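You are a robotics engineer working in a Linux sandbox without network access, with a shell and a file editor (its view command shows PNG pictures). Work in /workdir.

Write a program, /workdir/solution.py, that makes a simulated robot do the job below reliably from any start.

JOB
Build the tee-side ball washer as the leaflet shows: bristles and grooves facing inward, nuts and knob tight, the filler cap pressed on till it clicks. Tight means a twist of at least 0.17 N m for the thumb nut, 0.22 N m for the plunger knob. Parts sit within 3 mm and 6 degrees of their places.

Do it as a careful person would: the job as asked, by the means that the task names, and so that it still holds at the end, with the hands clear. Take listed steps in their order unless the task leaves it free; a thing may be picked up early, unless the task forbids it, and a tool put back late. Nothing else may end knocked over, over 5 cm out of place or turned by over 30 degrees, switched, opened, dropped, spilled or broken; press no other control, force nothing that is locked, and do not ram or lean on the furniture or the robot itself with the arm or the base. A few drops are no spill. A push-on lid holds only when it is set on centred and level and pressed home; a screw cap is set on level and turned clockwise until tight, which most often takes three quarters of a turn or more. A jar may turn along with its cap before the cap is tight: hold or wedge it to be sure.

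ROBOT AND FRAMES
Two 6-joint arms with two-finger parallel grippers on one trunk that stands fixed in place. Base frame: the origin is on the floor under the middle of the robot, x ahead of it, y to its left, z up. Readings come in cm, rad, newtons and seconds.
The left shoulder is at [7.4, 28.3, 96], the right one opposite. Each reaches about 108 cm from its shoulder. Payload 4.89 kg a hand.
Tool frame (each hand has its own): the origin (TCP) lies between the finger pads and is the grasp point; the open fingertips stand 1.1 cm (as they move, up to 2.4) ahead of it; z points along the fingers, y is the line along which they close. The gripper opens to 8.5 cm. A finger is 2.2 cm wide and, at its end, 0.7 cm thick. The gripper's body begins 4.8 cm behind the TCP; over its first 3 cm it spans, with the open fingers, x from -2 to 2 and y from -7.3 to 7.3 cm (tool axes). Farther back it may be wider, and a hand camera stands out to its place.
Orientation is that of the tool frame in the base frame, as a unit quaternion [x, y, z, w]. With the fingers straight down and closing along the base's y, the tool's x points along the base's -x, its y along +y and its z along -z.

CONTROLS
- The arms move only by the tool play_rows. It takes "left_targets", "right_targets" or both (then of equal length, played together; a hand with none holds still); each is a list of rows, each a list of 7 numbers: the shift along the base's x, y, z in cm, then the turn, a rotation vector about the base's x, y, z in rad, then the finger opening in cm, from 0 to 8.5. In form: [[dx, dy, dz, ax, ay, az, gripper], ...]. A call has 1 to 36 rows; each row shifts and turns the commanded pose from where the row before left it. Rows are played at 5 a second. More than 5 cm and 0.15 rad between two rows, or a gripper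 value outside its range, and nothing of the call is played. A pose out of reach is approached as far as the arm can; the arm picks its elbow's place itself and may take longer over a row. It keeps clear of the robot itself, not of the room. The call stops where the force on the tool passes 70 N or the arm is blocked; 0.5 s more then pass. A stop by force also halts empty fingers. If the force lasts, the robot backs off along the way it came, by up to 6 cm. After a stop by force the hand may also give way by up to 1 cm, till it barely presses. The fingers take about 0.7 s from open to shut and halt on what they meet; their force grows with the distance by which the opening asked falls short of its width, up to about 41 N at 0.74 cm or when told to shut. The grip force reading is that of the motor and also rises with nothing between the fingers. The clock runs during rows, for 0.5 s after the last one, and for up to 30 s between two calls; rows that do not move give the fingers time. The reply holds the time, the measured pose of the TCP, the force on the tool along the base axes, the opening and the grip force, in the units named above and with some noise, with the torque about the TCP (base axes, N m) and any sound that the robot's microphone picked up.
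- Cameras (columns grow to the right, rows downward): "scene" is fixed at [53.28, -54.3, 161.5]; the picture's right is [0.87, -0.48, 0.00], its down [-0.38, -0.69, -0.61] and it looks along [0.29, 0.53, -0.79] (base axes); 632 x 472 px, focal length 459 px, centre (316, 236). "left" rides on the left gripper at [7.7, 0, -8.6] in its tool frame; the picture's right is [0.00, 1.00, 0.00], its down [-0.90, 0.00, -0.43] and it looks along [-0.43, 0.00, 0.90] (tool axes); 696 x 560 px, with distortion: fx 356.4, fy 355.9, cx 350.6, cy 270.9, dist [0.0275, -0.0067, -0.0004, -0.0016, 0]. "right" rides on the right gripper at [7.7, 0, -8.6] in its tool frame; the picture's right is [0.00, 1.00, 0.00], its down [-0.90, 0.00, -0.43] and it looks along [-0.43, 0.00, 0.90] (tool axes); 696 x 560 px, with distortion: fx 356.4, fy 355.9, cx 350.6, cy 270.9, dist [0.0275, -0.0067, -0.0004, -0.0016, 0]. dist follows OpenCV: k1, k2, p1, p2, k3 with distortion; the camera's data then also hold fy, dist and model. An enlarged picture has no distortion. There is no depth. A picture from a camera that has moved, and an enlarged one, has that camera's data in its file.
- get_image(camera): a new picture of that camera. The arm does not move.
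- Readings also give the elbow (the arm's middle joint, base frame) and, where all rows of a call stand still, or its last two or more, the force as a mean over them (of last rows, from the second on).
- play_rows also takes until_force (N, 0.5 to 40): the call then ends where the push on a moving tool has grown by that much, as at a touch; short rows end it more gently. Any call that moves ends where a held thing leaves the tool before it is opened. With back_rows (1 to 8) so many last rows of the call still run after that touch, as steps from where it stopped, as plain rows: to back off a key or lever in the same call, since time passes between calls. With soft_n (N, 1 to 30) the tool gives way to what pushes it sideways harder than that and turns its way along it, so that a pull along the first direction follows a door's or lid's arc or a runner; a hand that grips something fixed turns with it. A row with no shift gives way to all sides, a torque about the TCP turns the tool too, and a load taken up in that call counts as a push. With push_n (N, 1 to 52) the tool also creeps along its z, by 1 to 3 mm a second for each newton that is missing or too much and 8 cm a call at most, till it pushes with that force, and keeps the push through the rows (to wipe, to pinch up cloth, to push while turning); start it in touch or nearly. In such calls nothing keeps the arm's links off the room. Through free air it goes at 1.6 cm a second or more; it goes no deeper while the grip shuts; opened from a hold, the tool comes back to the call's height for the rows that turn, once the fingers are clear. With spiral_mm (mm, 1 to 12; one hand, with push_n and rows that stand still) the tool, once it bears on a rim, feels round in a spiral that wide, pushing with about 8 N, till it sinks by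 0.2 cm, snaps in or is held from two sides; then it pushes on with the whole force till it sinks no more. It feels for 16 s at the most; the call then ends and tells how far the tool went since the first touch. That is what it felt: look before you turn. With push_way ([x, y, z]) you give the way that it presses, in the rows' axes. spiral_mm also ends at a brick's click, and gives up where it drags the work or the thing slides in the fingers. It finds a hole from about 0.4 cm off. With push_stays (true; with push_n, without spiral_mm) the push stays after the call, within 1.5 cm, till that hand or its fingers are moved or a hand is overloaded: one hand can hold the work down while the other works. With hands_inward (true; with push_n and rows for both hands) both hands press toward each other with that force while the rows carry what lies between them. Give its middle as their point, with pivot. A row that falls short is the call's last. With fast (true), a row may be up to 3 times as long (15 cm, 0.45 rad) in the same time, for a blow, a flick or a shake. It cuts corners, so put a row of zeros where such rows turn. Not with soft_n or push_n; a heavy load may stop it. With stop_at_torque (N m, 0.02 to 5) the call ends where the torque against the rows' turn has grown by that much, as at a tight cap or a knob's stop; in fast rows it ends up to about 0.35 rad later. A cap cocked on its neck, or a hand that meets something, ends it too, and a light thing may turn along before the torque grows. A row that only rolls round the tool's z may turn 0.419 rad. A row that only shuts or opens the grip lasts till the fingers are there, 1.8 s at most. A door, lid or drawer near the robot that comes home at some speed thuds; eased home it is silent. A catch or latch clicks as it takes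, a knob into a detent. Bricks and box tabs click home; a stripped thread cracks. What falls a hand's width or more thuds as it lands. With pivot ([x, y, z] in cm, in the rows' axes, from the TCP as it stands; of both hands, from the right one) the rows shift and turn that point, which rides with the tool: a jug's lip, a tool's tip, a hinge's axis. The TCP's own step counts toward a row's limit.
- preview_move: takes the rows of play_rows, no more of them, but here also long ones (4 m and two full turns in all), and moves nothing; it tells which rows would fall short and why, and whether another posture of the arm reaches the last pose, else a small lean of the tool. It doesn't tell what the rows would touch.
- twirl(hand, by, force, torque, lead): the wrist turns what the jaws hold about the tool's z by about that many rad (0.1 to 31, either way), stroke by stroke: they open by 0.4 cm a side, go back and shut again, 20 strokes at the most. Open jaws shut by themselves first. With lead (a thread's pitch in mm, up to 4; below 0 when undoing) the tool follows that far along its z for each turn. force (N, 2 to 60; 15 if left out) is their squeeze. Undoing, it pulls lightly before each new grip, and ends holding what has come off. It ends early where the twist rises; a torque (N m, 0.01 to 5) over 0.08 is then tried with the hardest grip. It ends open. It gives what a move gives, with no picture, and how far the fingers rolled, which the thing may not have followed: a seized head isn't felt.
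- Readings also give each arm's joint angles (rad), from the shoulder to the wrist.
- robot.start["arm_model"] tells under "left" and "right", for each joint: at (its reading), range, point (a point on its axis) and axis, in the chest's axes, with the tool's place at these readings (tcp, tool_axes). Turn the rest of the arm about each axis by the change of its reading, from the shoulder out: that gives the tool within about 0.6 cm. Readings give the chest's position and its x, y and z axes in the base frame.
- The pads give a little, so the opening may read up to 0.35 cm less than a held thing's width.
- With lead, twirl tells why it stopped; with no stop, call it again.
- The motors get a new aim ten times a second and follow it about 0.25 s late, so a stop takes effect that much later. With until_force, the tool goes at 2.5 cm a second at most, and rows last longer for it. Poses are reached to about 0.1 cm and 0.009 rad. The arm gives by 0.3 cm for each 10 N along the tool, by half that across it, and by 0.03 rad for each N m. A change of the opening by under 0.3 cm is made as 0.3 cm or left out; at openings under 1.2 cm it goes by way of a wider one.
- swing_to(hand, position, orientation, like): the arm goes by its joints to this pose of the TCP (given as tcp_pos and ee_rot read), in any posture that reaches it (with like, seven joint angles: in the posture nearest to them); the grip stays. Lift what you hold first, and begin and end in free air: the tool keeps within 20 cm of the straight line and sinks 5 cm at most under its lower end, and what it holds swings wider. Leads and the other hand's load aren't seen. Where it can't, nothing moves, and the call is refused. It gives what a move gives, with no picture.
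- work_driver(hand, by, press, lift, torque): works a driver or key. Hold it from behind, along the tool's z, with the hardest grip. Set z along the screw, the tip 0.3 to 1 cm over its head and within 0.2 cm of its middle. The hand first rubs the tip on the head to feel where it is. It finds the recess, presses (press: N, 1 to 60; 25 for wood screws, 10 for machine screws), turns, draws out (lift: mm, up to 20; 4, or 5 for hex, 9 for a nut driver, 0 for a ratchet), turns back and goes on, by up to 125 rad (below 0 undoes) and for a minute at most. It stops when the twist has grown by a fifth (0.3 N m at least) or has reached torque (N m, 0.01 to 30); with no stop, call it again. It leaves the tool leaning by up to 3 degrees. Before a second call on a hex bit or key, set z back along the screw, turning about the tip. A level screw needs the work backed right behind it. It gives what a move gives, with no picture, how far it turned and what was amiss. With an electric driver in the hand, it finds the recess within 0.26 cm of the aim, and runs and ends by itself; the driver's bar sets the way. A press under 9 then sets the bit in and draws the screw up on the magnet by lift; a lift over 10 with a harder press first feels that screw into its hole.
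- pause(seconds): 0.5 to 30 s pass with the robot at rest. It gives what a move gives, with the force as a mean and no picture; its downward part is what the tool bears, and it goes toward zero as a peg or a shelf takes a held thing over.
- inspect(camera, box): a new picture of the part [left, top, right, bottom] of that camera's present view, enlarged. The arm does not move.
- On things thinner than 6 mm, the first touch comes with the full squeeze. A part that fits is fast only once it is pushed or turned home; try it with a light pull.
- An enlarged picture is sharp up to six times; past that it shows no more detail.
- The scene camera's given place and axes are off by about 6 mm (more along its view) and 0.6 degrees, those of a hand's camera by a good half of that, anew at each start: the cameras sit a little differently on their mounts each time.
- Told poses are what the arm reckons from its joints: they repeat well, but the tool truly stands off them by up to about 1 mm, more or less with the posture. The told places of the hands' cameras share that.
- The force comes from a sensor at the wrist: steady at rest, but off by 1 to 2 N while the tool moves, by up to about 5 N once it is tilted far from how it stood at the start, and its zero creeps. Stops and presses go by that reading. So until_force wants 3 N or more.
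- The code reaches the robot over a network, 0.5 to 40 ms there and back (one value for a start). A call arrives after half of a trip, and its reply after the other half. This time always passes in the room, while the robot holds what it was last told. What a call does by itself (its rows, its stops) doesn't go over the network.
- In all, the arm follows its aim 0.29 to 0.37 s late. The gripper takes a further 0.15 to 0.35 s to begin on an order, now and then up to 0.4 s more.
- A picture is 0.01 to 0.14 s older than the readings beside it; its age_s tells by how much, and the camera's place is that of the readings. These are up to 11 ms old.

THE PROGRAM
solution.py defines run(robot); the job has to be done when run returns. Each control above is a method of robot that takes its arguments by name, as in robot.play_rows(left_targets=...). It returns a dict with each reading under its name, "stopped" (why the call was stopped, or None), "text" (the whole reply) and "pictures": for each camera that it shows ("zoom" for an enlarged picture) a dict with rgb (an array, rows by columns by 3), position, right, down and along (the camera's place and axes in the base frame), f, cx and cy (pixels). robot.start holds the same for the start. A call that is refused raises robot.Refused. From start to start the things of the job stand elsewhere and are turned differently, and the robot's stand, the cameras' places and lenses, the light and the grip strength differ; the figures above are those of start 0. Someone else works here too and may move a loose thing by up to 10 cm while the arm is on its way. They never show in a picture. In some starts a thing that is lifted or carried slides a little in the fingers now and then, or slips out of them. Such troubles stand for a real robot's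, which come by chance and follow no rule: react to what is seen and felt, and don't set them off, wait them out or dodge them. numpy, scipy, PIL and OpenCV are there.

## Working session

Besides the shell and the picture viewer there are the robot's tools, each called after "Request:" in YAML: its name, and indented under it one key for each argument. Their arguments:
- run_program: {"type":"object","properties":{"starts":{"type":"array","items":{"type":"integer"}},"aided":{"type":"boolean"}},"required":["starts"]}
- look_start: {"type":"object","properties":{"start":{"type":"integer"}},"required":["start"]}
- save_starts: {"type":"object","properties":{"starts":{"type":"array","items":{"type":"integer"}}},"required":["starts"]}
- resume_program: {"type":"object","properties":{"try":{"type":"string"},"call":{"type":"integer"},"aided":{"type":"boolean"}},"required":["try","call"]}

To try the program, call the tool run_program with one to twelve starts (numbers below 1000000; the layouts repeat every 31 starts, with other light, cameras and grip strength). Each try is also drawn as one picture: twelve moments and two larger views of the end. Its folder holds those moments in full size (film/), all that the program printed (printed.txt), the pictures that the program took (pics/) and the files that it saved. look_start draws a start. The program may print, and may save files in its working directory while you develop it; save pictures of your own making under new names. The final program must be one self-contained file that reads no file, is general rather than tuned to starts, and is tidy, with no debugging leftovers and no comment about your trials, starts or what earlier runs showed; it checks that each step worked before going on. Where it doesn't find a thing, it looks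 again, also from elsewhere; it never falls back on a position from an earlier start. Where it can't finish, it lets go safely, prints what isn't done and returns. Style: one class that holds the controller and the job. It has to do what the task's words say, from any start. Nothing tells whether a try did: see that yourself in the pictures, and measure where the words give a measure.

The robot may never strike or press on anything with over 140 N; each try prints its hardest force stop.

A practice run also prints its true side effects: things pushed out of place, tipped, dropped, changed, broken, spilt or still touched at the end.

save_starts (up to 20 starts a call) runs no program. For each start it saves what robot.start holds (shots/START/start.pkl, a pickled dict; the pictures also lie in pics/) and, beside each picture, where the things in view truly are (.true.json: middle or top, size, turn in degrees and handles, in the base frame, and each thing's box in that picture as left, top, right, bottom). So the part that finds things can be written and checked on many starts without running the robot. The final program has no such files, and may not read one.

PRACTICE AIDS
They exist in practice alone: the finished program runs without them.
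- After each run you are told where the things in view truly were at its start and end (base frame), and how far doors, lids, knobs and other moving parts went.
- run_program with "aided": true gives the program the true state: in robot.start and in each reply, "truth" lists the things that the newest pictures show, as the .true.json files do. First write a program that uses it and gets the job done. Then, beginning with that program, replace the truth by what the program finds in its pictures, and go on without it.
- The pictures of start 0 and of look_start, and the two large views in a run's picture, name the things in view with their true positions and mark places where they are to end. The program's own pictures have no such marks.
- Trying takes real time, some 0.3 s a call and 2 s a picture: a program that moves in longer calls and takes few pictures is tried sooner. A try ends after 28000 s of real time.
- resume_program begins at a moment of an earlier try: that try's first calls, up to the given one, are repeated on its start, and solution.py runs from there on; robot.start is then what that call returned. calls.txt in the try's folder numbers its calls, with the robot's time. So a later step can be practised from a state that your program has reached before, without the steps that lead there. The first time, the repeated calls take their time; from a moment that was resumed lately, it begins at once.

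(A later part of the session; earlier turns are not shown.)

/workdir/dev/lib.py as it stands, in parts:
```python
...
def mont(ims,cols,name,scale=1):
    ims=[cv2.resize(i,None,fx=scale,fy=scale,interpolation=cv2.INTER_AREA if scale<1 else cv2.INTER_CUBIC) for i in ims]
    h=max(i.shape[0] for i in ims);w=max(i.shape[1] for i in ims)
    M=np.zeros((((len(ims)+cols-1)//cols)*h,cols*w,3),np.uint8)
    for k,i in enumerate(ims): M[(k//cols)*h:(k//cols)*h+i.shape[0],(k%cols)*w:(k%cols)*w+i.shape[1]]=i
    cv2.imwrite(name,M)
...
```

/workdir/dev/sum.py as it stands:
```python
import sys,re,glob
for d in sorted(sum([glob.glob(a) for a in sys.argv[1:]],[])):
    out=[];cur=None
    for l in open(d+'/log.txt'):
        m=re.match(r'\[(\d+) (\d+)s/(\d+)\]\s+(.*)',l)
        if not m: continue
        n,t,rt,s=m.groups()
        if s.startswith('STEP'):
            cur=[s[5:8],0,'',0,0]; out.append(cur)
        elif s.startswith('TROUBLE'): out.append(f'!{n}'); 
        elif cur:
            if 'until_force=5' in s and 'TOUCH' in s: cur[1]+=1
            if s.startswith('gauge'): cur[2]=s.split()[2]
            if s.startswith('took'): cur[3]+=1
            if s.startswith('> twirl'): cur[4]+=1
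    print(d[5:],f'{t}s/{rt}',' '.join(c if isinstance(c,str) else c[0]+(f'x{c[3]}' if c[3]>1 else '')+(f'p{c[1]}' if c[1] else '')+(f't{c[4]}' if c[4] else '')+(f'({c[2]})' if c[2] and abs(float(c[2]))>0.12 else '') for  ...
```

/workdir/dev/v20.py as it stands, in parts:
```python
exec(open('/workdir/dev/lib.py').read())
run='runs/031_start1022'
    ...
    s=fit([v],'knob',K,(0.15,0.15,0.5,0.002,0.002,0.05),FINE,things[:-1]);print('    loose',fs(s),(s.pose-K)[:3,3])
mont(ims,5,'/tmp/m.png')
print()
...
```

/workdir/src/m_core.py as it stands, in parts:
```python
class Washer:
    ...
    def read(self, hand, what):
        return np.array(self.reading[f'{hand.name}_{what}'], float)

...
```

Request:
run_program:
  starts: [1023,1024,1025,1026,1027,1028,1029,1030,1031,1032,1011,1020]

```text
start 1023: the program ran to its end; ended at 1767 s after 546 calls; force stops 0; side effects: none; picture: runs/032_start1023/film.png
truly, at the start (base frame, cm): washer tub middle [86.9, 20.0, 81.5], turned 177.0 degrees; brush strip middle [73.8, 47.2, 80.4], turned -91.0 degrees; brush strip middle [73.7, 42.2, 80.4], turned -91.0 degrees; brush strip middle [73.6, 37.2, 80.4], turned -91.0 degrees; brush strip middle [73.6, 32.2, 80.4], turned -91.0 degrees; guide rail middle [66.1, 48.3, 80.4], turned -91.0 degrees; guide rail middle [66.1, 43.8, 80.4], turned -91.0 degrees; ball paddle middle [65.9, 34.8, 82.8], turned -91.0 degrees; lid gasket middle [91.7, -8.9, 74.9], turned 9.0 degrees; washer cover middle [66.5, -2.6, 75.6], turned -31.0 degrees; splash bumper middle [87.6, -28.8, 75.4], turned -62.0 degrees; thumb nut middle [82.0, 4.8, 74.5], turned -100.0 degrees; thumb nut middle [96.2, -26.5, 74.5], turned -97.0 degrees; thumb nut middle [62.9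, 17.8, 74.5], turned -54.0 degrees; thumb nut middle [71.1, -26.5, 75.5], turned -77.0 degrees; plunger knob middle [76.1, -37.0, 76.0], turned -62.0 degrees
truly, at the end (base frame, cm): washer tub middle [70.8, 4.3, 81.5], turned 175.0 degrees; brush strip middle [72.3, 6.5, 81.2], turned -5.0 degrees; brush strip middle [69.6, 6.7, 81.2], turned -5.0 degrees; brush strip middle [71.8, 1.9, 81.2], turned 175.0 degrees; brush strip middle [69.2, 2.1, 81.2], turned 175.0 degrees; guide rail middle [74.1, 4.0, 81.2], turned -6.0 degrees; guide rail middle [67.4, 4.5, 81.2], turned 175.0 degrees; ball paddle middle [70.8, 4.3, 83.6], turned -3.0 degrees; lid gasket middle [70.8, 4.3, 86.0], turned 175.0 degrees; washer cover middle [70.7, 4.2, 87.8], turned 175.0 degrees; splash bumper middle [70.7, 4.3, 89.9], turned -4.0 degrees; thumb nut middle [74.8, -0.5, 88.3], turned -150.0 degrees; thumb nut middle [65.4, 8.9, 88.3], turned 178.0 degrees; thumb nut middle [76.8, 8.0, 88.3], turned -87.0 degrees; thumb nut middle [66.0, 0.3, 88.3], turned -66.0 degrees; plunger knob middle [70.8, 4.3, 92.4], turned -46.0 degrees
Trouble: the fingers have no good hold of the gasket
The ball washer is built.

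start 1024: the program ran to its end; ended at 1939 s after 675 calls; force stops 0; side effects: none; picture: runs/032_start1024/film.png
truly, at the start (base frame, cm): washer tub middle [71.4, 12.2, 81.5], turned 133.0 degrees; brush strip middle [78.9, 47.8, 80.4], turned -56.0 degrees; brush strip middle [81.6, 43.7, 80.4], turned -56.0 degrees; brush strip middle [84.4, 39.5, 80.4], turned -56.0 degrees; brush strip middle [87.2, 35.4, 80.4], turned -56.0 degrees; guide rail middle [71.9, 44.4, 80.4], turned -56.0 degrees; guide rail middle [74.4, 40.7, 80.4], turned -56.0 degrees; ball paddle middle [79.4, 33.2, 82.8], turned -56.0 degrees; lid gasket middle [84.1, -16.2, 75.3], turned -96.0 degrees; washer cover middle [66.2, -9.3, 75.6], turned -94.0 degrees; splash bumper middle [100.4, -30.9, 74.4], turned 101.0 degrees; thumb nut middle [70.0, -36.4, 74.5], turned 9.0 degrees; thumb nut middle [63.7, -19.2, 74.5], turned 0.0 degrees; thumb nut middle [76.2, -37.8, 74.5], turned 58.0 degrees; thumb nut middle [87.9, -26.3, 75.5], turned 177.0 degrees; plunger knob middle [88.6, -31.0, 77.0], turned 87.0 degrees
truly, at the end (base frame, cm): washer tub middle [69.8, 5.4, 81.5], turned 144.0 degrees; brush strip middle [72.2, 6.6, 81.2], turned -36.0 degrees; brush strip middle [70.1, 8.1, 81.2], turned -36.0 degrees; brush strip middle [69.5, 2.8, 81.2], turned 144.0 degrees; brush strip middle [67.3, 4.3, 81.2], turned 144.0 degrees; guide rail middle [72.6, 3.5, 81.2], turned -36.0 degrees; guide rail middle [67.0, 7.4, 81.2], turned 144.0 degrees; ball paddle middle [69.9, 5.4, 83.6], turned -33.0 degrees; lid gasket middle [69.8, 5.3, 86.0], turned 145.0 degrees; washer cover middle [69.8, 5.4, 87.8], turned 144.0 degrees; splash bumper middle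 [69.8, 5.5, 89.9], turned 147.0 degrees; thumb nut middle [76.9, 5.5, 88.3], turned 84.0 degrees; thumb nut middle [70.8, -0.7, 88.3], turned 15.0 degrees; thumb nut middle [67.6, 12.2, 88.3], turned 80.0 degrees; thumb nut middle [63.6, 4.4, 88.3], turned 128.0 degrees; plunger knob middle [69.9, 5.4, 92.4], turned 103.0 degrees
The ball washer is built.

start 1025: the program ran to its end; ended at 1878 s after 595 calls; force stops 0; side effects: none; picture: runs/032_start1025/film.png
truly, at the start (base frame, cm): washer tub middle [88.1, 13.6, 81.5], turned 15.0 degrees; brush strip middle [79.0, 43.6, 80.4], turned -91.0 degrees; brush strip middle [78.9, 38.6, 80.4], turned -91.0 degrees; brush strip middle [78.8, 33.6, 80.4], turned -91.0 degrees; brush strip middle [78.7, 28.6, 80.4], turned -91.0 degrees; guide rail middle [71.3, 44.8, 80.4], turned -91.0 degrees; guide rail middle [71.3, 40.3, 80.4], turned -91.0 degrees; ball paddle middle [71.1, 31.3, 82.8], turned -91.0 degrees; lid gasket middle [95.7, -9.7, 75.4], turned -95.0 degrees; washer cover middle [74.8, -7.3, 75.6], turned -139.0 degrees; splash bumper middle [86.8, -23.8, 75.4], turned 164.0 degrees; thumb nut middle [73.3, 19.2, 74.5], turned 52.0 degrees; thumb nut middle [67.6, -38.3, 74.5], turned 29.0 degrees; thumb nut middle [71.0, -26.3, 75.5], turned 141.0 degrees; thumb nut middle [94.8, -30.4, 75.1], turned -127.0 degrees; plunger knob middle [101.7, 7.2, 76.0], turned 12.0 degrees
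truly, at the end (base frame, cm): washer tub middle [75.2, 1.8, 81.5], turned 11.0 degrees; brush strip middle [74.4, -0.7, 81.2], turned -169.0 degrees; brush strip middle [77.0, -0.2, 81.2], turned -169.0 degrees; brush strip middle [73.5, 3.9, 81.2], turned 11.0 degrees; brush strip middle [76.1, 4.4, 81.2], turned 11.0 degrees; guide rail middle [71.9, 1.1, 81.2], turned -170.0 degrees; guide rail middle [78.6, 2.4, 81.2], turned 11.0 degrees; ball paddle middle [75.3, 1.8, 83.6], turned 12.0 degrees; lid gasket middle [75.3, 1.8, 86.0], turned 11.0 degrees; washer cover middle [75.2, 1.8, 87.8], turned 11.0 degrees; splash bumper middle [75.3, 1.8, 89.9], turned -170.0 degrees; thumb nut middle [70.0, 5.3, 88.3], turned 15.0 degrees; thumb nut middle [78.7, 7.0, 88.3], turned 33.0 degrees; thumb nut middle [70.4, -3.4, 88.3], turned 154.0 degrees; thumb nut middle [81.6, -1.2, 88.3], turned -148.0 degrees; plunger knob middle [75.3, 1.8, 92.4], turned -1.0 degrees
The ball washer is built.

start 1026: the program ran to its end; ended at 1630 s after 496 calls; force stops 0; side effects: none; picture: runs/032_start1026/film.png
truly, at the start (base frame, cm): washer tub middle [73.6, 5.6, 81.5], turned 124.0 degrees; brush strip middle [89.9, 37.0, 80.4], turned -122.0 degrees; brush strip middle [87.3, 32.8, 80.4], turned -122.0 degrees; brush strip middle [84.6, 28.5, 80.4], turned -122.0 degrees; brush strip middle [82.0, 24.3, 80.4], turned -122.0 degrees; guide rail middle [83.9, 41.9, 80.4], turned -122.0 degrees; guide rail middle [81.6, 38.1, 80.4], turned -122.0 degrees; ball paddle middle [76.8, 30.5, 82.8], turned -122.0 degrees; lid gasket middle [94.4, -8.4, 74.9], turned 6.0 degrees; washer cover middle [70.5, -14.4, 75.6], turned -78.0 degrees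; splash bumper middle [80.4, -46.2, 74.4], turned -116.0 degrees; thumb nut middle [80.4, -13.8, 74.5], turned -6.0 degrees; thumb nut middle [91.1, -45.8, 74.5], turned -116.0 degrees; thumb nut middle [73.7, -37.3, 75.5], turned -156.0 degrees; thumb nut middle [61.9, -27.9, 74.5], turned 106.0 degrees; plunger knob middle [65.8, -39.8, 76.0], turned 59.0 degrees
truly, at the end (base frame, cm): washer tub middle [70.5, 5.8, 81.5], turned 123.0 degrees; brush strip middle [73.2, 5.9, 81.2], turned -57.0 degrees; brush strip middle [71.7, 8.2, 81.2], turned -57.0 degrees; brush strip middle [69.3, 3.3, 81.2], turned 123.0 degrees; brush strip middle [67.9, 5.6, 81.2], turned 123.0 degrees; guide rail middle [72.4, 2.9, 81.2], turned -58.0 degrees; guide rail middle [68.6, 8.6, 81.2], turned 123.0 degrees; ball paddle middle [70.5, 5.8, 83.6], turned 125.0 degrees; lid gasket middle [70.5, 5.7, 86.0], turned 123.0 degrees; washer cover middle [70.4, 5.8, 87.8], turned 123.0 degrees; splash bumper middle [70.4, 5.8, 89.9], turned 124.0 degrees; thumb nut middle [69.2, -0.3, 88.3], turned -7.0 degrees; thumb nut middle [70.9, 12.8, 88.3], turned -98.0 degrees; thumb nut middle [64.4, 7.1, 88.3], turned -138.0 degrees; thumb nut middle [77.1, 3.3, 88.3], turned 119.0 degrees; plunger knob middle [70.5, 5.8, 92.4], turned 77.0 degrees
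The ball washer is built.

start 1027: the program ran to its end; ended at 1784 s after 529 calls; force stops 0; side effects: none; picture: runs/032_start1027/film.png
truly, at the start (base frame, cm): washer tub middle [85.0, 19.5, 81.5], turned 97.0 degrees; brush strip middle [84.4, 51.1, 80.4], turned -85.0 degrees; brush strip middle [84.9, 46.1, 80.4], turned -85.0 degrees; brush strip middle [85.3, 41.2, 80.4], turned -85.0 degrees; brush strip middle [85.8, 36.2, 80.4], turned -85.0 degrees; guide rail middle [76.7, 51.4, 80.4], turned -85.0 degrees; guide rail middle [77.1, 46.9, 80.4], turned -85.0 degrees; ball paddle middle [77.9, 37.9, 82.8], turned -85.0 degrees; lid gasket middle [92.5, -3.1, 74.9], turned 0.0 degrees; washer cover middle [68.6, 4.4, 75.6], turned -170.0 degrees; splash bumper middle [79.5, -7.4, 74.4], turned 178.0 degrees; thumb nut middle [71.5, -14.2, 75.5], turned 5.0 degrees; thumb nut middle [78.7, -33.5, 74.5], turned 4.0 degrees; thumb nut middle [71.9, 20.3, 74.5], turned -83.0 degrees; thumb nut middle [63.1, -31.9, 74.5], turned -118.0 degrees; plunger knob middle [88.6, -15.8, 77.0], turned -54.0 degrees
truly, at the end (base frame, cm): washer tub middle [69.0, 7.6, 81.5], turned 108.0 degrees; brush strip middle [71.6, 6.9, 81.2], turned -72.0 degrees; brush strip middle [70.8, 9.5, 81.2], turned -72.0 degrees; brush strip middle [67.2, 5.5, 81.2], turned 108.0 degrees; brush strip middle [66.4, 8.1, 81.2], turned 108.0 degrees; guide rail middle [70.0, 4.3, 81.2], turned -72.0 degrees; guide rail middle [68.0, 10.8, 81.2], turned 108.0 degrees; ball paddle middle [69.0, 7.5, 83.6], turned -73.0 degrees; lid gasket middle [68.9, 7.5, 86.0], turned 108.0 degrees; washer cover middle [69.0, 7.6, 87.8], turned 107.0 degrees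; splash bumper middle [68.9, 7.5, 89.9], turned 107.0 degrees; thumb nut middle [74.8, 3.4, 88.3], turned -16.0 degrees; thumb nut middle [63.5, 10.4, 88.3], turned 26.0 degrees; thumb nut middle [66.2, 2.0, 88.3], turned -125.0 degrees; thumb nut middle [71.2, 14.3, 88.3], turned -107.0 degrees; plunger knob middle [69.0, 7.5, 92.4], turned -37.0 degrees
The ball washer is built.

start 1028: the program ran to its end; ended at 1656 s after 506 calls; force stops 0; side effects: none; picture: runs/032_start1028/film.png
truly, at the start (base frame, cm): washer tub middle [86.6, 8.2, 81.5], turned -23.0 degrees; brush strip middle [95.9, 37.1, 80.4], turned -103.0 degrees; brush strip middle [94.8, 32.2, 80.4], turned -103.0 degrees; brush strip middle [93.6, 27.4, 80.4], turned -103.0 degrees; brush strip middle [92.5, 22.5, 80.4], turned -103.0 degrees; guide rail middle [88.7, 39.8, 80.4], turned -103.0 degrees; guide rail middle [87.7, 35.5, 80.4], turned -103.0 degrees; ball paddle middle [85.6, 26.7, 82.8], turned -103.0 degrees; lid gasket middle [91.9, -8.5, 74.9], turned 5.0 degrees; washer cover middle [73.3, -11.2, 75.6], turned 97.0 degrees; splash bumper middle [68.2, -39.2, 75.2], turned 57.0 degrees; thumb nut middle [62.8, -20.3, 74.5], turned 17.0 degrees; thumb nut middle [74.5, -25.4, 75.5], turned 120.0 degrees; thumb nut middle [96.0, -42.7, 74.5], turned -153.0 degrees; thumb nut middle [89.7, -42.0, 74.5], turned -58.0 degrees; plunger knob middle [80.8, -43.9, 76.0], turned 35.0 degrees
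truly, at the end (base frame, cm): washer tub middle [71.7, 3.9, 81.5], turned -32.0 degrees; brush strip middle [69.4, 2.6, 81.2], turned 148.0 degrees; brush strip middle [71.6, 1.2, 81.2], turned 148.0 degrees; brush strip middle [71.8, 6.6, 81.2], turned -32.0 degrees; brush strip middle [74.1, 5.2, 81.2], turned -32.0 degrees; guide rail middle [74.6, 2.1, 81.2], turned -32.0 degrees; ball paddle middle [71.8, 3.9, 83.6], turned -30.0 degrees; lid gasket middle [71.8, 4.0, 86.0], turned -32.0 degrees; washer cover middle [71.8, 3.9, 87.8], turned -32.0 degrees; splash bumper middle [71.8, 3.9, 89.9], turned -29.0 degrees; thumb nut middle [77.8, 5.3, 88.3], turned 35.0 degrees; thumb nut middle [64.7, 3.3, 88.3], turned 124.0 degrees; thumb nut middle [70.3, 10.0, 88.3], turned -149.0 degrees; thumb nut middle [74.4, -2.7, 88.3], turned -75.0 degrees; plunger knob middle [71.8, 3.9, 92.4], turned 51.0 degrees; filler cap middle [70.0, 0.9, 88.5], turned -25.0 degrees
The ball washer is built.

start 1029: the program ran to its end; ended at 1728 s after 537 calls; force stops 0; side effects: none; picture: runs/032_start1029/film.png
truly, at the start (base frame, cm): washer tub middle [76.7, -2.2, 81.5], turned -11.0 degrees; brush strip middle [83.0, 28.3, 80.4], turned -92.0 degrees; brush strip middle [82.9, 23.3, 80.4], turned -92.0 degrees; brush strip middle [82.8, 18.3, 80.4], turned -92.0 degrees; brush strip middle [82.7, 13.3, 80.4], turned -92.0 degrees; guide rail middle [75.4, 29.5, 80.4], turned -92.0 degrees; guide rail middle [75.3, 25.0, 80.4], turned -92.0 degrees; ball paddle middle [75.1, 16.0, 82.8], turned -92.0 degrees; lid gasket middle [99.6, -22.7, 74.9], turned -99.0 degrees; washer cover middle [74.3, -24.3, 75.6], turned -41.0 degrees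; splash bumper middle [89.0, -54.3, 75.0], turned -11.0 degrees; thumb nut middle [99.0, -49.1, 75.5], turned -94.0 degrees; thumb nut middle [67.4, -39.1, 74.5], turned -138.0 degrees; thumb nut middle [78.4, -48.5, 75.0], turned 110.0 degrees; thumb nut middle [71.6, -53.4, 74.5], turned -163.0 degrees; plunger knob middle [87.8, -24.9, 76.0], turned 57.0 degrees
truly, at the end (base frame, cm): washer tub middle [75.1, 1.9, 81.5], turned -12.0 degrees; brush strip middle [74.2, 4.5, 81.2], turned -12.0 degrees; brush strip middle [77.0, 3.9, 81.2], turned -12.0 degrees; guide rail middle [78.4, 1.2, 81.2], turned -11.0 degrees; ball paddle middle [75.0, 1.9, 83.6], turned -10.0 degrees; lid gasket middle [75.1, 2.0, 86.0], turned -12.0 degrees; washer cover middle [75.1, 2.0, 87.8], turned -12.0 degrees; splash bumper middle [75.0, 2.0, 89.9], turned -10.0 degrees; thumb nut middle [68.7, -1.0, 88.3], turned -58.0 degrees; thumb nut middle [80.3, 5.4, 88.3], turned -140.0 degrees; thumb nut middle [79.9, -3.3, 88.3], turned 86.0 degrees; thumb nut middle [71.7, 7.1, 88.3], turned -144.0 degrees; plunger knob middle [75.0, 2.0, 92.4], turned 51.0 degrees; filler cap middle [74.4, -1.4, 88.5], turned 24.0 degrees
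Trouble: the gasket does not sit well in the hand
The ball washer is built.

start 1030: the program ran to its end; ended at 1911 s after 628 calls; force stops 0; side effects: none; picture: runs/032_start1030/film.png
truly, at the start (base frame, cm): washer tub middle [73.7, 13.2, 81.5], turned 78.0 degrees; brush strip middle [88.8, 46.7, 80.4], turned -114.0 degrees; brush strip middle [86.7, 42.1, 80.4], turned -114.0 degrees; brush strip middle [84.7, 37.6, 80.4], turned -114.0 degrees; brush strip middle [82.6, 33.0, 80.4], turned -114.0 degrees; guide rail middle [82.2, 50.8, 80.4], turned -114.0 degrees; guide rail middle [80.4, 46.7, 80.4], turned -114.0 degrees; ball paddle middle [76.7, 38.5, 82.8], turned -114.0 degrees; lid gasket middle [90.0, 16.0, 74.2], turned -100.0 degrees; washer cover middle [65.6, -4.0, 75.6], turned -172.0 degrees; splash bumper middle [69.2, -15.3, 75.4], turned -21.0 degrees; thumb nut middle [84.0, -34.8, 74.5], turned -98.0 degrees; thumb nut middle [93.0, -13.1, 75.0], turned -30.0 degrees; thumb nut middle [99.0, -24.2, 74.5], turned 101.0 degrees; thumb nut middle [80.5, -19.1, 75.5], turned -39.0 degrees; plunger knob middle [70.6, -34.0, 76.0], turned -61.0 degrees
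truly, at the end (base frame, cm): washer tub middle [69.1, 7.5, 81.5], turned 86.0 degrees; brush strip middle [71.3, 6.0, 81.2], turned -94.0 degrees; brush strip middle [71.5, 8.6, 81.2], turned -94.0 degrees; brush strip middle [66.7, 6.3, 81.2], turned 86.0 degrees; brush strip middle [67.0, 9.0, 81.2], turned 86.0 degrees; guide rail middle [68.9, 4.2, 81.2], turned -94.0 degrees; guide rail middle [69.4, 10.9, 81.2], turned 86.0 degrees; ball paddle middle [69.1, 7.5, 83.6], turned 88.0 degrees; lid gasket middle [69.2, 7.5, 86.0], turned 86.0 degrees; washer cover middle [69.1, 7.6, 87.8], turned 86.0 degrees; splash bumper middle [69.1, 7.4, 89.9], turned -94.0 degrees; thumb nut middle [72.9, 1.5, 88.3], turned -92.0 degrees; thumb nut middle [73.7, 12.9, 88.3], turned -59.0 degrees; thumb nut middle [64.4, 3.4, 88.3], turned 120.0 degrees; thumb nut middle [65.1, 12.2, 88.3], turned -21.0 degrees; plunger knob middle [69.1, 7.5, 92.4], turned -46.0 degrees
Trouble: stopped in row 10 (right hand): the held thing left the tool; the commanded pose is now the measured one
The ball washer is built.

start 1031: the program ran to its end; ended at 2243 s after 701 calls; force stops 0; side effects: none; picture: runs/032_start1031/film.png
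truly, at the start (base frame, cm): washer tub middle [84.6, -8.2, 81.5], turned 89.0 degrees; brush strip middle [91.0, 24.8, 80.4], turned -83.0 degrees; brush strip middle [91.6, 19.9, 80.4], turned -83.0 degrees; brush strip middle [92.2, 14.9, 80.4], turned -83.0 degrees; brush strip middle [92.7, 9.9, 80.4], turned -83.0 degrees; guide rail middle [83.3, 24.9, 80.4], turned -83.0 degrees; guide rail middle [83.8, 20.5, 80.4], turned -83.0 degrees; ball paddle middle [84.8, 11.5, 82.8], turned -83.0 degrees; lid gasket middle [80.7, -25.3, 74.9], turned -11.0 degrees; washer cover middle [67.1, 0.2, 75.6], turned 2.0 degrees; splash bumper middle [91.2, -47.8, 75.4], turned 113.0 degrees; thumb nut middle [68.4, -11.7, 74.5], turned 111.0 degrees; thumb nut middle [63.4, -9.5, 74.5], turned 127.0 degrees; thumb nut middle [64.5, -54.6, 74.5], turned -52.0 degrees; thumb nut middle [97.4, -39.5, 74.5], turned 156.0 degrees; plunger knob middle [83.1, -41.8, 77.0], turned 64.0 degrees
truly, at the end (base frame, cm): washer tub middle [72.0, -4.2, 81.5], turned 84.0 degrees; brush strip middle [74.2, -5.8, 81.2], turned -96.0 degrees; brush strip middle [74.5, -3.0, 81.2], turned -96.0 degrees; brush strip middle [69.6, -5.4, 81.2], turned 84.0 degrees; guide rail middle [71.7, -7.6, 81.2], turned -96.0 degrees; guide rail middle [72.3, -0.8, 81.2], turned 84.0 degrees; ball paddle middle [72.0, -4.2, 83.6], turned -94.0 degrees; lid gasket middle [72.0, -4.2, 86.0], turned 84.0 degrees; washer cover middle [71.9, -4.2, 87.8], turned 84.0 degrees; splash bumper middle [72.0, -4.3, 89.9], turned -95.0 degrees; thumb nut middle [67.2, -8.1, 88.3], turned 63.0 degrees; thumb nut middle [75.6, -10.3, 88.3], turned 127.0 degrees; thumb nut middle [68.1, 0.6, 88.3], turned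 -6.0 degrees; thumb nut middle [76.8, 1.1, 88.3], turned 112.0 degrees; plunger knob middle [71.9, -4.2, 92.4], turned 73.0 degrees; filler cap middle [75.4, -4.6, 88.5], turned 18.0 degrees
Trouble: the thumb nut is not where it was
Trouble: the thumb nut is not on its seat
Trouble: the thumb nut is not on its seat
The ball washer is built.

start 1032: the program ran to its end; ended at 1823 s after 538 calls; force stops 0; side effects: none; picture: runs/032_start1032/film.png
truly, at the start (base frame, cm): washer tub middle [72.2, 19.3, 81.5], turned -87.0 degrees; brush strip middle [77.5, 48.8, 80.4], turned -84.0 degrees; brush strip middle [78.0, 43.9, 80.4], turned -84.0 degrees; brush strip middle [78.5, 38.9, 80.4], turned -84.0 degrees; brush strip middle [79.0, 33.9, 80.4], turned -84.0 degrees; guide rail middle [69.8, 49.1, 80.4], turned -84.0 degrees; guide rail middle [70.2, 44.6, 80.4], turned -84.0 degrees; ball paddle middle [71.1, 35.6, 82.8], turned -84.0 degrees; lid gasket middle [95.5, 20.8, 74.2], turned 96.0 degrees; washer cover middle [70.2, -0.8, 75.6], turned -92.0 degrees; splash bumper middle [88.2, -33.0, 74.4], turned -153.0 degrees; thumb nut middle [79.4, -10.1, 74.5], turned 155.0 degrees; thumb nut middle [64.0, -34.0, 74.5], turned 132.0 degrees; thumb nut middle [66.0, -17.3, 75.5], turned 127.0 degrees; thumb nut middle [61.3, -9.4, 74.5], turned 131.0 degrees; plunger knob middle [71.8, -34.9, 76.0], turned -150.0 degrees
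truly, at the end (base frame, cm): washer tub middle [67.1, 10.4, 81.5], turned -69.0 degrees; brush strip middle [68.8, 12.5, 81.2], turned -69.0 degrees; brush strip middle [69.7, 10.0, 81.2], turned -69.0 degrees; guide rail middle [65.9, 13.6, 81.2], turned 111.0 degrees; guide rail middle [68.3, 7.3, 81.2], turned -68.0 degrees; ball paddle middle [67.1, 10.5, 83.6], turned -68.0 degrees; lid gasket middle [67.1, 10.4, 86.0], turned -69.0 degrees; washer cover middle [67.2, 10.5, 87.8], turned -69.0 degrees; splash bumper middle [67.0, 10.4, 89.9], turned -69.0 degrees; thumb nut middle [61.1, 14.2, 88.3], turned 180.0 degrees; thumb nut middle [65.2, 3.6, 88.3], turned 133.0 degrees; thumb nut middle [72.8, 7.9, 88.3], turned 87.0 degrees; thumb nut middle [69.6, 16.1, 88.3], turned 131.0 degrees; plunger knob middle [67.1, 10.5, 92.4], turned -151.0 degrees; filler cap middle [63.8, 9.2, 88.5], turned 105.0 degrees; brush block middle [74.6, 41.0, 76.0], turned -84.0 degrees
The ball washer is built.

start 1011: the program ran to its end; ended at 1947 s after 584 calls; force stops 0; side effects: none; picture: runs/032_start1011/film.png
truly, at the start (base frame, cm): washer tub middle [83.2, 8.4, 81.5], turned -50.0 degrees; brush strip middle [78.7, 40.4, 80.4], turned -99.0 degrees; brush strip middle [77.9, 35.4, 80.4], turned -99.0 degrees; brush strip middle [77.1, 30.5, 80.4], turned -99.0 degrees; brush strip middle [76.3, 25.5, 80.4], turned -99.0 degrees; guide rail middle [71.3, 42.6, 80.4], turned -99.0 degrees; guide rail middle [70.6, 38.1, 80.4], turned -99.0 degrees; ball paddle middle [69.1, 29.2, 82.8], turned -99.0 degrees; lid gasket middle [91.4, -12.8, 75.4], turned 154.0 degrees; washer cover middle [65.2, 1.5, 75.6], turned 98.0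 degrees; splash bumper middle [74.6, -15.6, 74.4], turned 22.0 degrees; thumb nut middle [66.9, -15.2, 74.5], turned -95.0 degrees; thumb nut middle [83.7, -23.7, 74.5], turned -72.0 degrees; thumb nut middle [76.4, -8.0, 74.5], turned -93.0 degrees; thumb nut middle [108.8, -17.2, 74.5], turned 94.0 degrees; plunger knob middle [72.8, -30.7, 77.0], turned -173.0 degrees
truly, at the end (base frame, cm): washer tub middle [71.0, 4.4, 81.5], turned -51.0 degrees; brush strip middle [68.4, 4.0, 81.2], turned 129.0 degrees; brush strip middle [70.1, 1.9, 81.2], turned 129.0 degrees; brush strip middle [72.0, 6.9, 81.2], turned -51.0 degrees; brush strip middle [73.7, 4.8, 81.2], turned -51.0 degrees; guide rail middle [68.9, 7.0, 81.2], turned 128.0 degrees; guide rail middle [73.1, 1.8, 81.2], turned -51.0 degrees; ball paddle middle [71.0, 4.4, 83.6], turned -49.0 degrees; lid gasket middle [71.1, 4.5, 86.0], turned -51.0 degrees; washer cover middle [71.1, 4.4, 87.8], turned -51.0 degrees; splash bumper middle [71.0, 4.5, 89.9], turned -50.0 degrees; thumb nut middle [71.6, 10.6, 88.3], turned -107.0 degrees; thumb nut middle [77.2, 3.8, 88.3], turned -161.0 degrees; thumb nut middle [64.2, 6.2, 88.3], turned 172.0 degrees; thumb nut middle [71.4, -2.6, 88.3], turned 65.0 degrees; plunger knob middle [71.0, 4.5, 92.4], turned -164.0 degrees
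Trouble: stopped in row 8 (left hand): the held thing left the tool; the commanded pose is now the measured one
Trouble: the fingers have no good hold of the thumb nut
The ball washer is built.

start 1020: the program ran to its end; ended at 1748 s after 502 calls; force stops 0; side effects: none; picture: runs/032_start1020/film.png
truly, at the start (base frame, cm): washer tub middle [78.5, 16.3, 81.5], turned -42.0 degrees; brush strip middle [84.1, 50.8, 80.4], turned -62.0 degrees; brush strip middle [86.5, 46.4, 80.4], turned -62.0 degrees; brush strip middle [88.8, 42.0, 80.4], turned -62.0 degrees; brush strip middle [91.1, 37.6, 80.4], turned -62.0 degrees; guide rail middle [76.9, 48.1, 80.4], turned -62.0 degrees; guide rail middle [79.0, 44.2, 80.4], turned -62.0 degrees; ball paddle middle [83.2, 36.2, 82.8], turned -62.0 degrees; lid gasket middle [92.9, -13.1, 75.2], turned -107.0 degrees; washer cover middle [70.3, -3.6, 75.6], turned -88.0 degrees; splash bumper middle [64.1, -32.9, 74.4], turned 111.0 degrees; thumb nut middle [81.6, -35.5, 74.5], turned -136.0 degrees; thumb nut middle [74.3, -34.6, 74.5], turned 56.0 degrees; thumb nut middle [64.7, 9.5, 74.5], turned -162.0 degrees; thumb nut middle [74.3, -28.9, 74.8], turned 170.0 degrees; plunger knob middle [98.5, 8.6, 76.0], turned 81.0 degrees
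truly, at the end (base frame, cm): washer tub middle [78.5, 16.4, 81.5], turned -42.0 degrees; brush strip middle [76.0, 15.6, 81.2], turned 138.0 degrees; brush strip middle [78.0, 13.7, 81.2], turned 138.0 degrees; brush strip middle [79.1, 19.0, 81.2], turned -42.0 degrees; brush strip middle [81.1, 17.2, 81.2], turned -42.0 degrees; guide rail middle [76.0, 18.7, 81.2], turned 138.0 degrees; guide rail middle [81.0, 14.1, 81.2], turned -43.0 degrees; ball paddle middle [78.5, 16.4, 83.6], turned -42.0 degrees; lid gasket middle [78.6, 16.4, 86.0], turned -42.0 degrees; washer cover middle [78.5, 16.4, 87.8], turned -43.0 degrees; splash bumper middle [78.5, 16.5, 89.9], turned 139.0 degrees; thumb nut middle [78.2, 22.6, 88.3], turned -164.0 degrees; thumb nut middle [71.5, 17.1, 88.3], turned -15.0 degrees; thumb nut middle [84.7, 16.7, 88.3], turned -162.0 degrees; thumb nut middle [80.0, 9.4, 88.3], turned -61.0 degrees; plunger knob middle [78.5, 16.4, 92.4], turned 136.0 degrees
The ball washer is built.
```

```bash
cd /workdir; python dev/sum.py 'runs/032*'; echo; for d in runs/032_*; do echo -n "$d snaps: "; grep -c -i "snap\|click" $d/log.txt | tr '\n' ' '; echo -n " torque stops: "; grep -c "torque asked" $d/log.txt | tr '\n' ' '; echo -n " thuds/cracks: "; grep -c -i "thud\|crack" $d/log.txt; done; grep -h TROUBLE runs/032_*/log.txt | cut -c1-230
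```

```text
032_start1011 1940s/3282 str str str str rai rai pad gas cov !239 cov nutx2p2t3 nutp1t3 nut !387 nutp1t3 nutx2p2t3 cap(0.16) bum knop1t3
032_start1020 1742s/3019 str str str str rai rai pad gas cov nutp1t3 nutp1t3 nutx2p1t3 nutp1t3 cap(0.13) bum knox2p1t3
032_start1023 1760s/3038 str str str str rai rai pad gas !237 gas cov nutp2t3 nutp2t3 nutp1t3 nutp2t3 capp1 bum(-0.16) knop1t3
032_start1024 1932s/3355 str str str str rai rai(0.13) pad gas(0.24) covp35 nutp2t3 nutp1t3 nutp2t3 nutp4t3(0.15) cap bumx2 knop1t3(0.20)
032_start1025 1871s/3188 str str str str rai rai pad gas(0.17) cov nutp2t3 nutp1t3(0.13) nutp2t3 nutx3p2t3 cap(0.15) bum knox2p1t3
032_start1026 1623s/2856 str(0.18) str(0.20) str str rai(0.18) rai(0.18) pad gas cov(0.14) nutp1t3 nutp4t3(0.13) nutp4t3 nutp2t3 capp1 bum knop1t3
032_start1027 1777s/2991 str str str str rai rai(0.18) pad gas cov nutp2t3 nutp4t3 nutp1t3 nutp1t3 cap bum knop1t3
032_start1028 1649s/2879 str(-0.18) str(-0.22) str str rai rai pad gas(0.20) covp1 nutp1t3 nutp1t3 nutp2t3 nutp1t3 cap(0.18) bum knop1t3
032_start1029 1721s/3004 str str str str rai(-0.13) rai pad gas !201 gas(0.13) cov nutp2t3 nutp2t3 nutp1t3 nutp2t3 capx2p2(0.17) bum knop1t3
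032_start1030 1904s/3216 str str str str rai rai pad gas cov nut !271 nutp2t3 nutp4t3(0.17) nutx2p3t3 nutx3p2t3 capx2 bum knop1t3
032_start1031 2237s/3926 str(0.13) str str str rai(0.15) rai pad gas cov nutp6t3(0.18) nutp8t3 nut !402 nutp4t4(0.18) nutx2p14 !547 nutt4(0.28) !580 nutt2(0.20) cap bum knop1t3
032_start1032 1816s/3174 str str str str rai rai pad gas cov nutp1t3 nutp1t3 nutp2t3 nutp2t3 capx2(0.16) bum(-0.14) knox3p1t3

runs/032_start1011 snaps: 1  torque stops: 5  thuds/cracks: 1
runs/032_start1020 snaps: 1  torque stops: 5  thuds/cracks: 0
runs/032_start1023 snaps: 1  torque stops: 5  thuds/cracks: 0
runs/032_start1024 snaps: 1  torque stops: 5  thuds/cracks: 0
runs/032_start1025 snaps: 1  torque stops: 5  thuds/cracks: 0
runs/032_start1026 snaps: 1  torque stops: 5  thuds/cracks: 0
runs/032_start1027 snaps: 1  torque stops: 5  thuds/cracks: 0
runs/032_start1028 snaps: 1  torque stops: 5  thuds/cracks: 0
runs/032_start1029 snaps: 1  torque stops: 5  thuds/cracks: 0
runs/032_start1030 snaps: 1  torque stops: 5  thuds/cracks: 1
runs/032_start1031 snaps: 1  torque stops: 7  thuds/cracks: 0
runs/032_start1032 snaps: 1  torque stops: 5  thuds/cracks: 0
[239 502s/685] TROUBLE RuntimeError('stopped in row 8 (left hand): the held thing left the tool; the commanded pose is now the measured one') @ move < go < travel < line_up < put_on < fit_part
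[387 1137s/1754] TROUBLE RuntimeError('the fingers have no good hold of the thumb nut') @ take < fetch < put_on < fit_part
[237 490s/658] TROUBLE RuntimeError('the fingers have no good hold of the gasket') @ take < fetch < put_on < fit_part
[201 386s/522] TROUBLE RuntimeError('the gasket does not sit well in the hand') @ measure_load < line_up < put_on < fit_part
[271 539s/743] TROUBLE RuntimeError('stopped in row 10 (right hand): the held thing left the tool; the commanded pose is now the measured one') @ move < go < travel < line_up < put_on < fit_part
[402 1110s/1738] TROUBLE RuntimeError('the thumb nut is not where it was') @ take < fetch < put_on < fit_part
[547 1549s/2541] TROUBLE RuntimeError('the thumb nut is not on its seat') @ gauge < screw_down < fit_part
[580 1812s/3085] TROUBLE RuntimeError('the thumb nut is not on its seat') @ gauge < screw_down < fit_part
```

```bash
cd /workdir && cat > dev/ends.py <<'EOF'
exec(open('/workdir/dev/lib.py').read())
ims=[]
for d in sorted(glob.glob(sys.argv[1])):
    f=sorted(glob.glob(f'{d}/pics/*_zoom.png'),key=lambda f:int(f.split('/')[-1].split('_')[0]))[-1]
    ims.append(cv2.putText(cv2.imread(f),d.split('start')[-1],(5,40),0,1.3,(0,255,255),3))
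mont(ims,4,'/tmp/m.png',0.55)
EOF
python dev/ends.py 'runs/032*'
```

```text
(no output)
```

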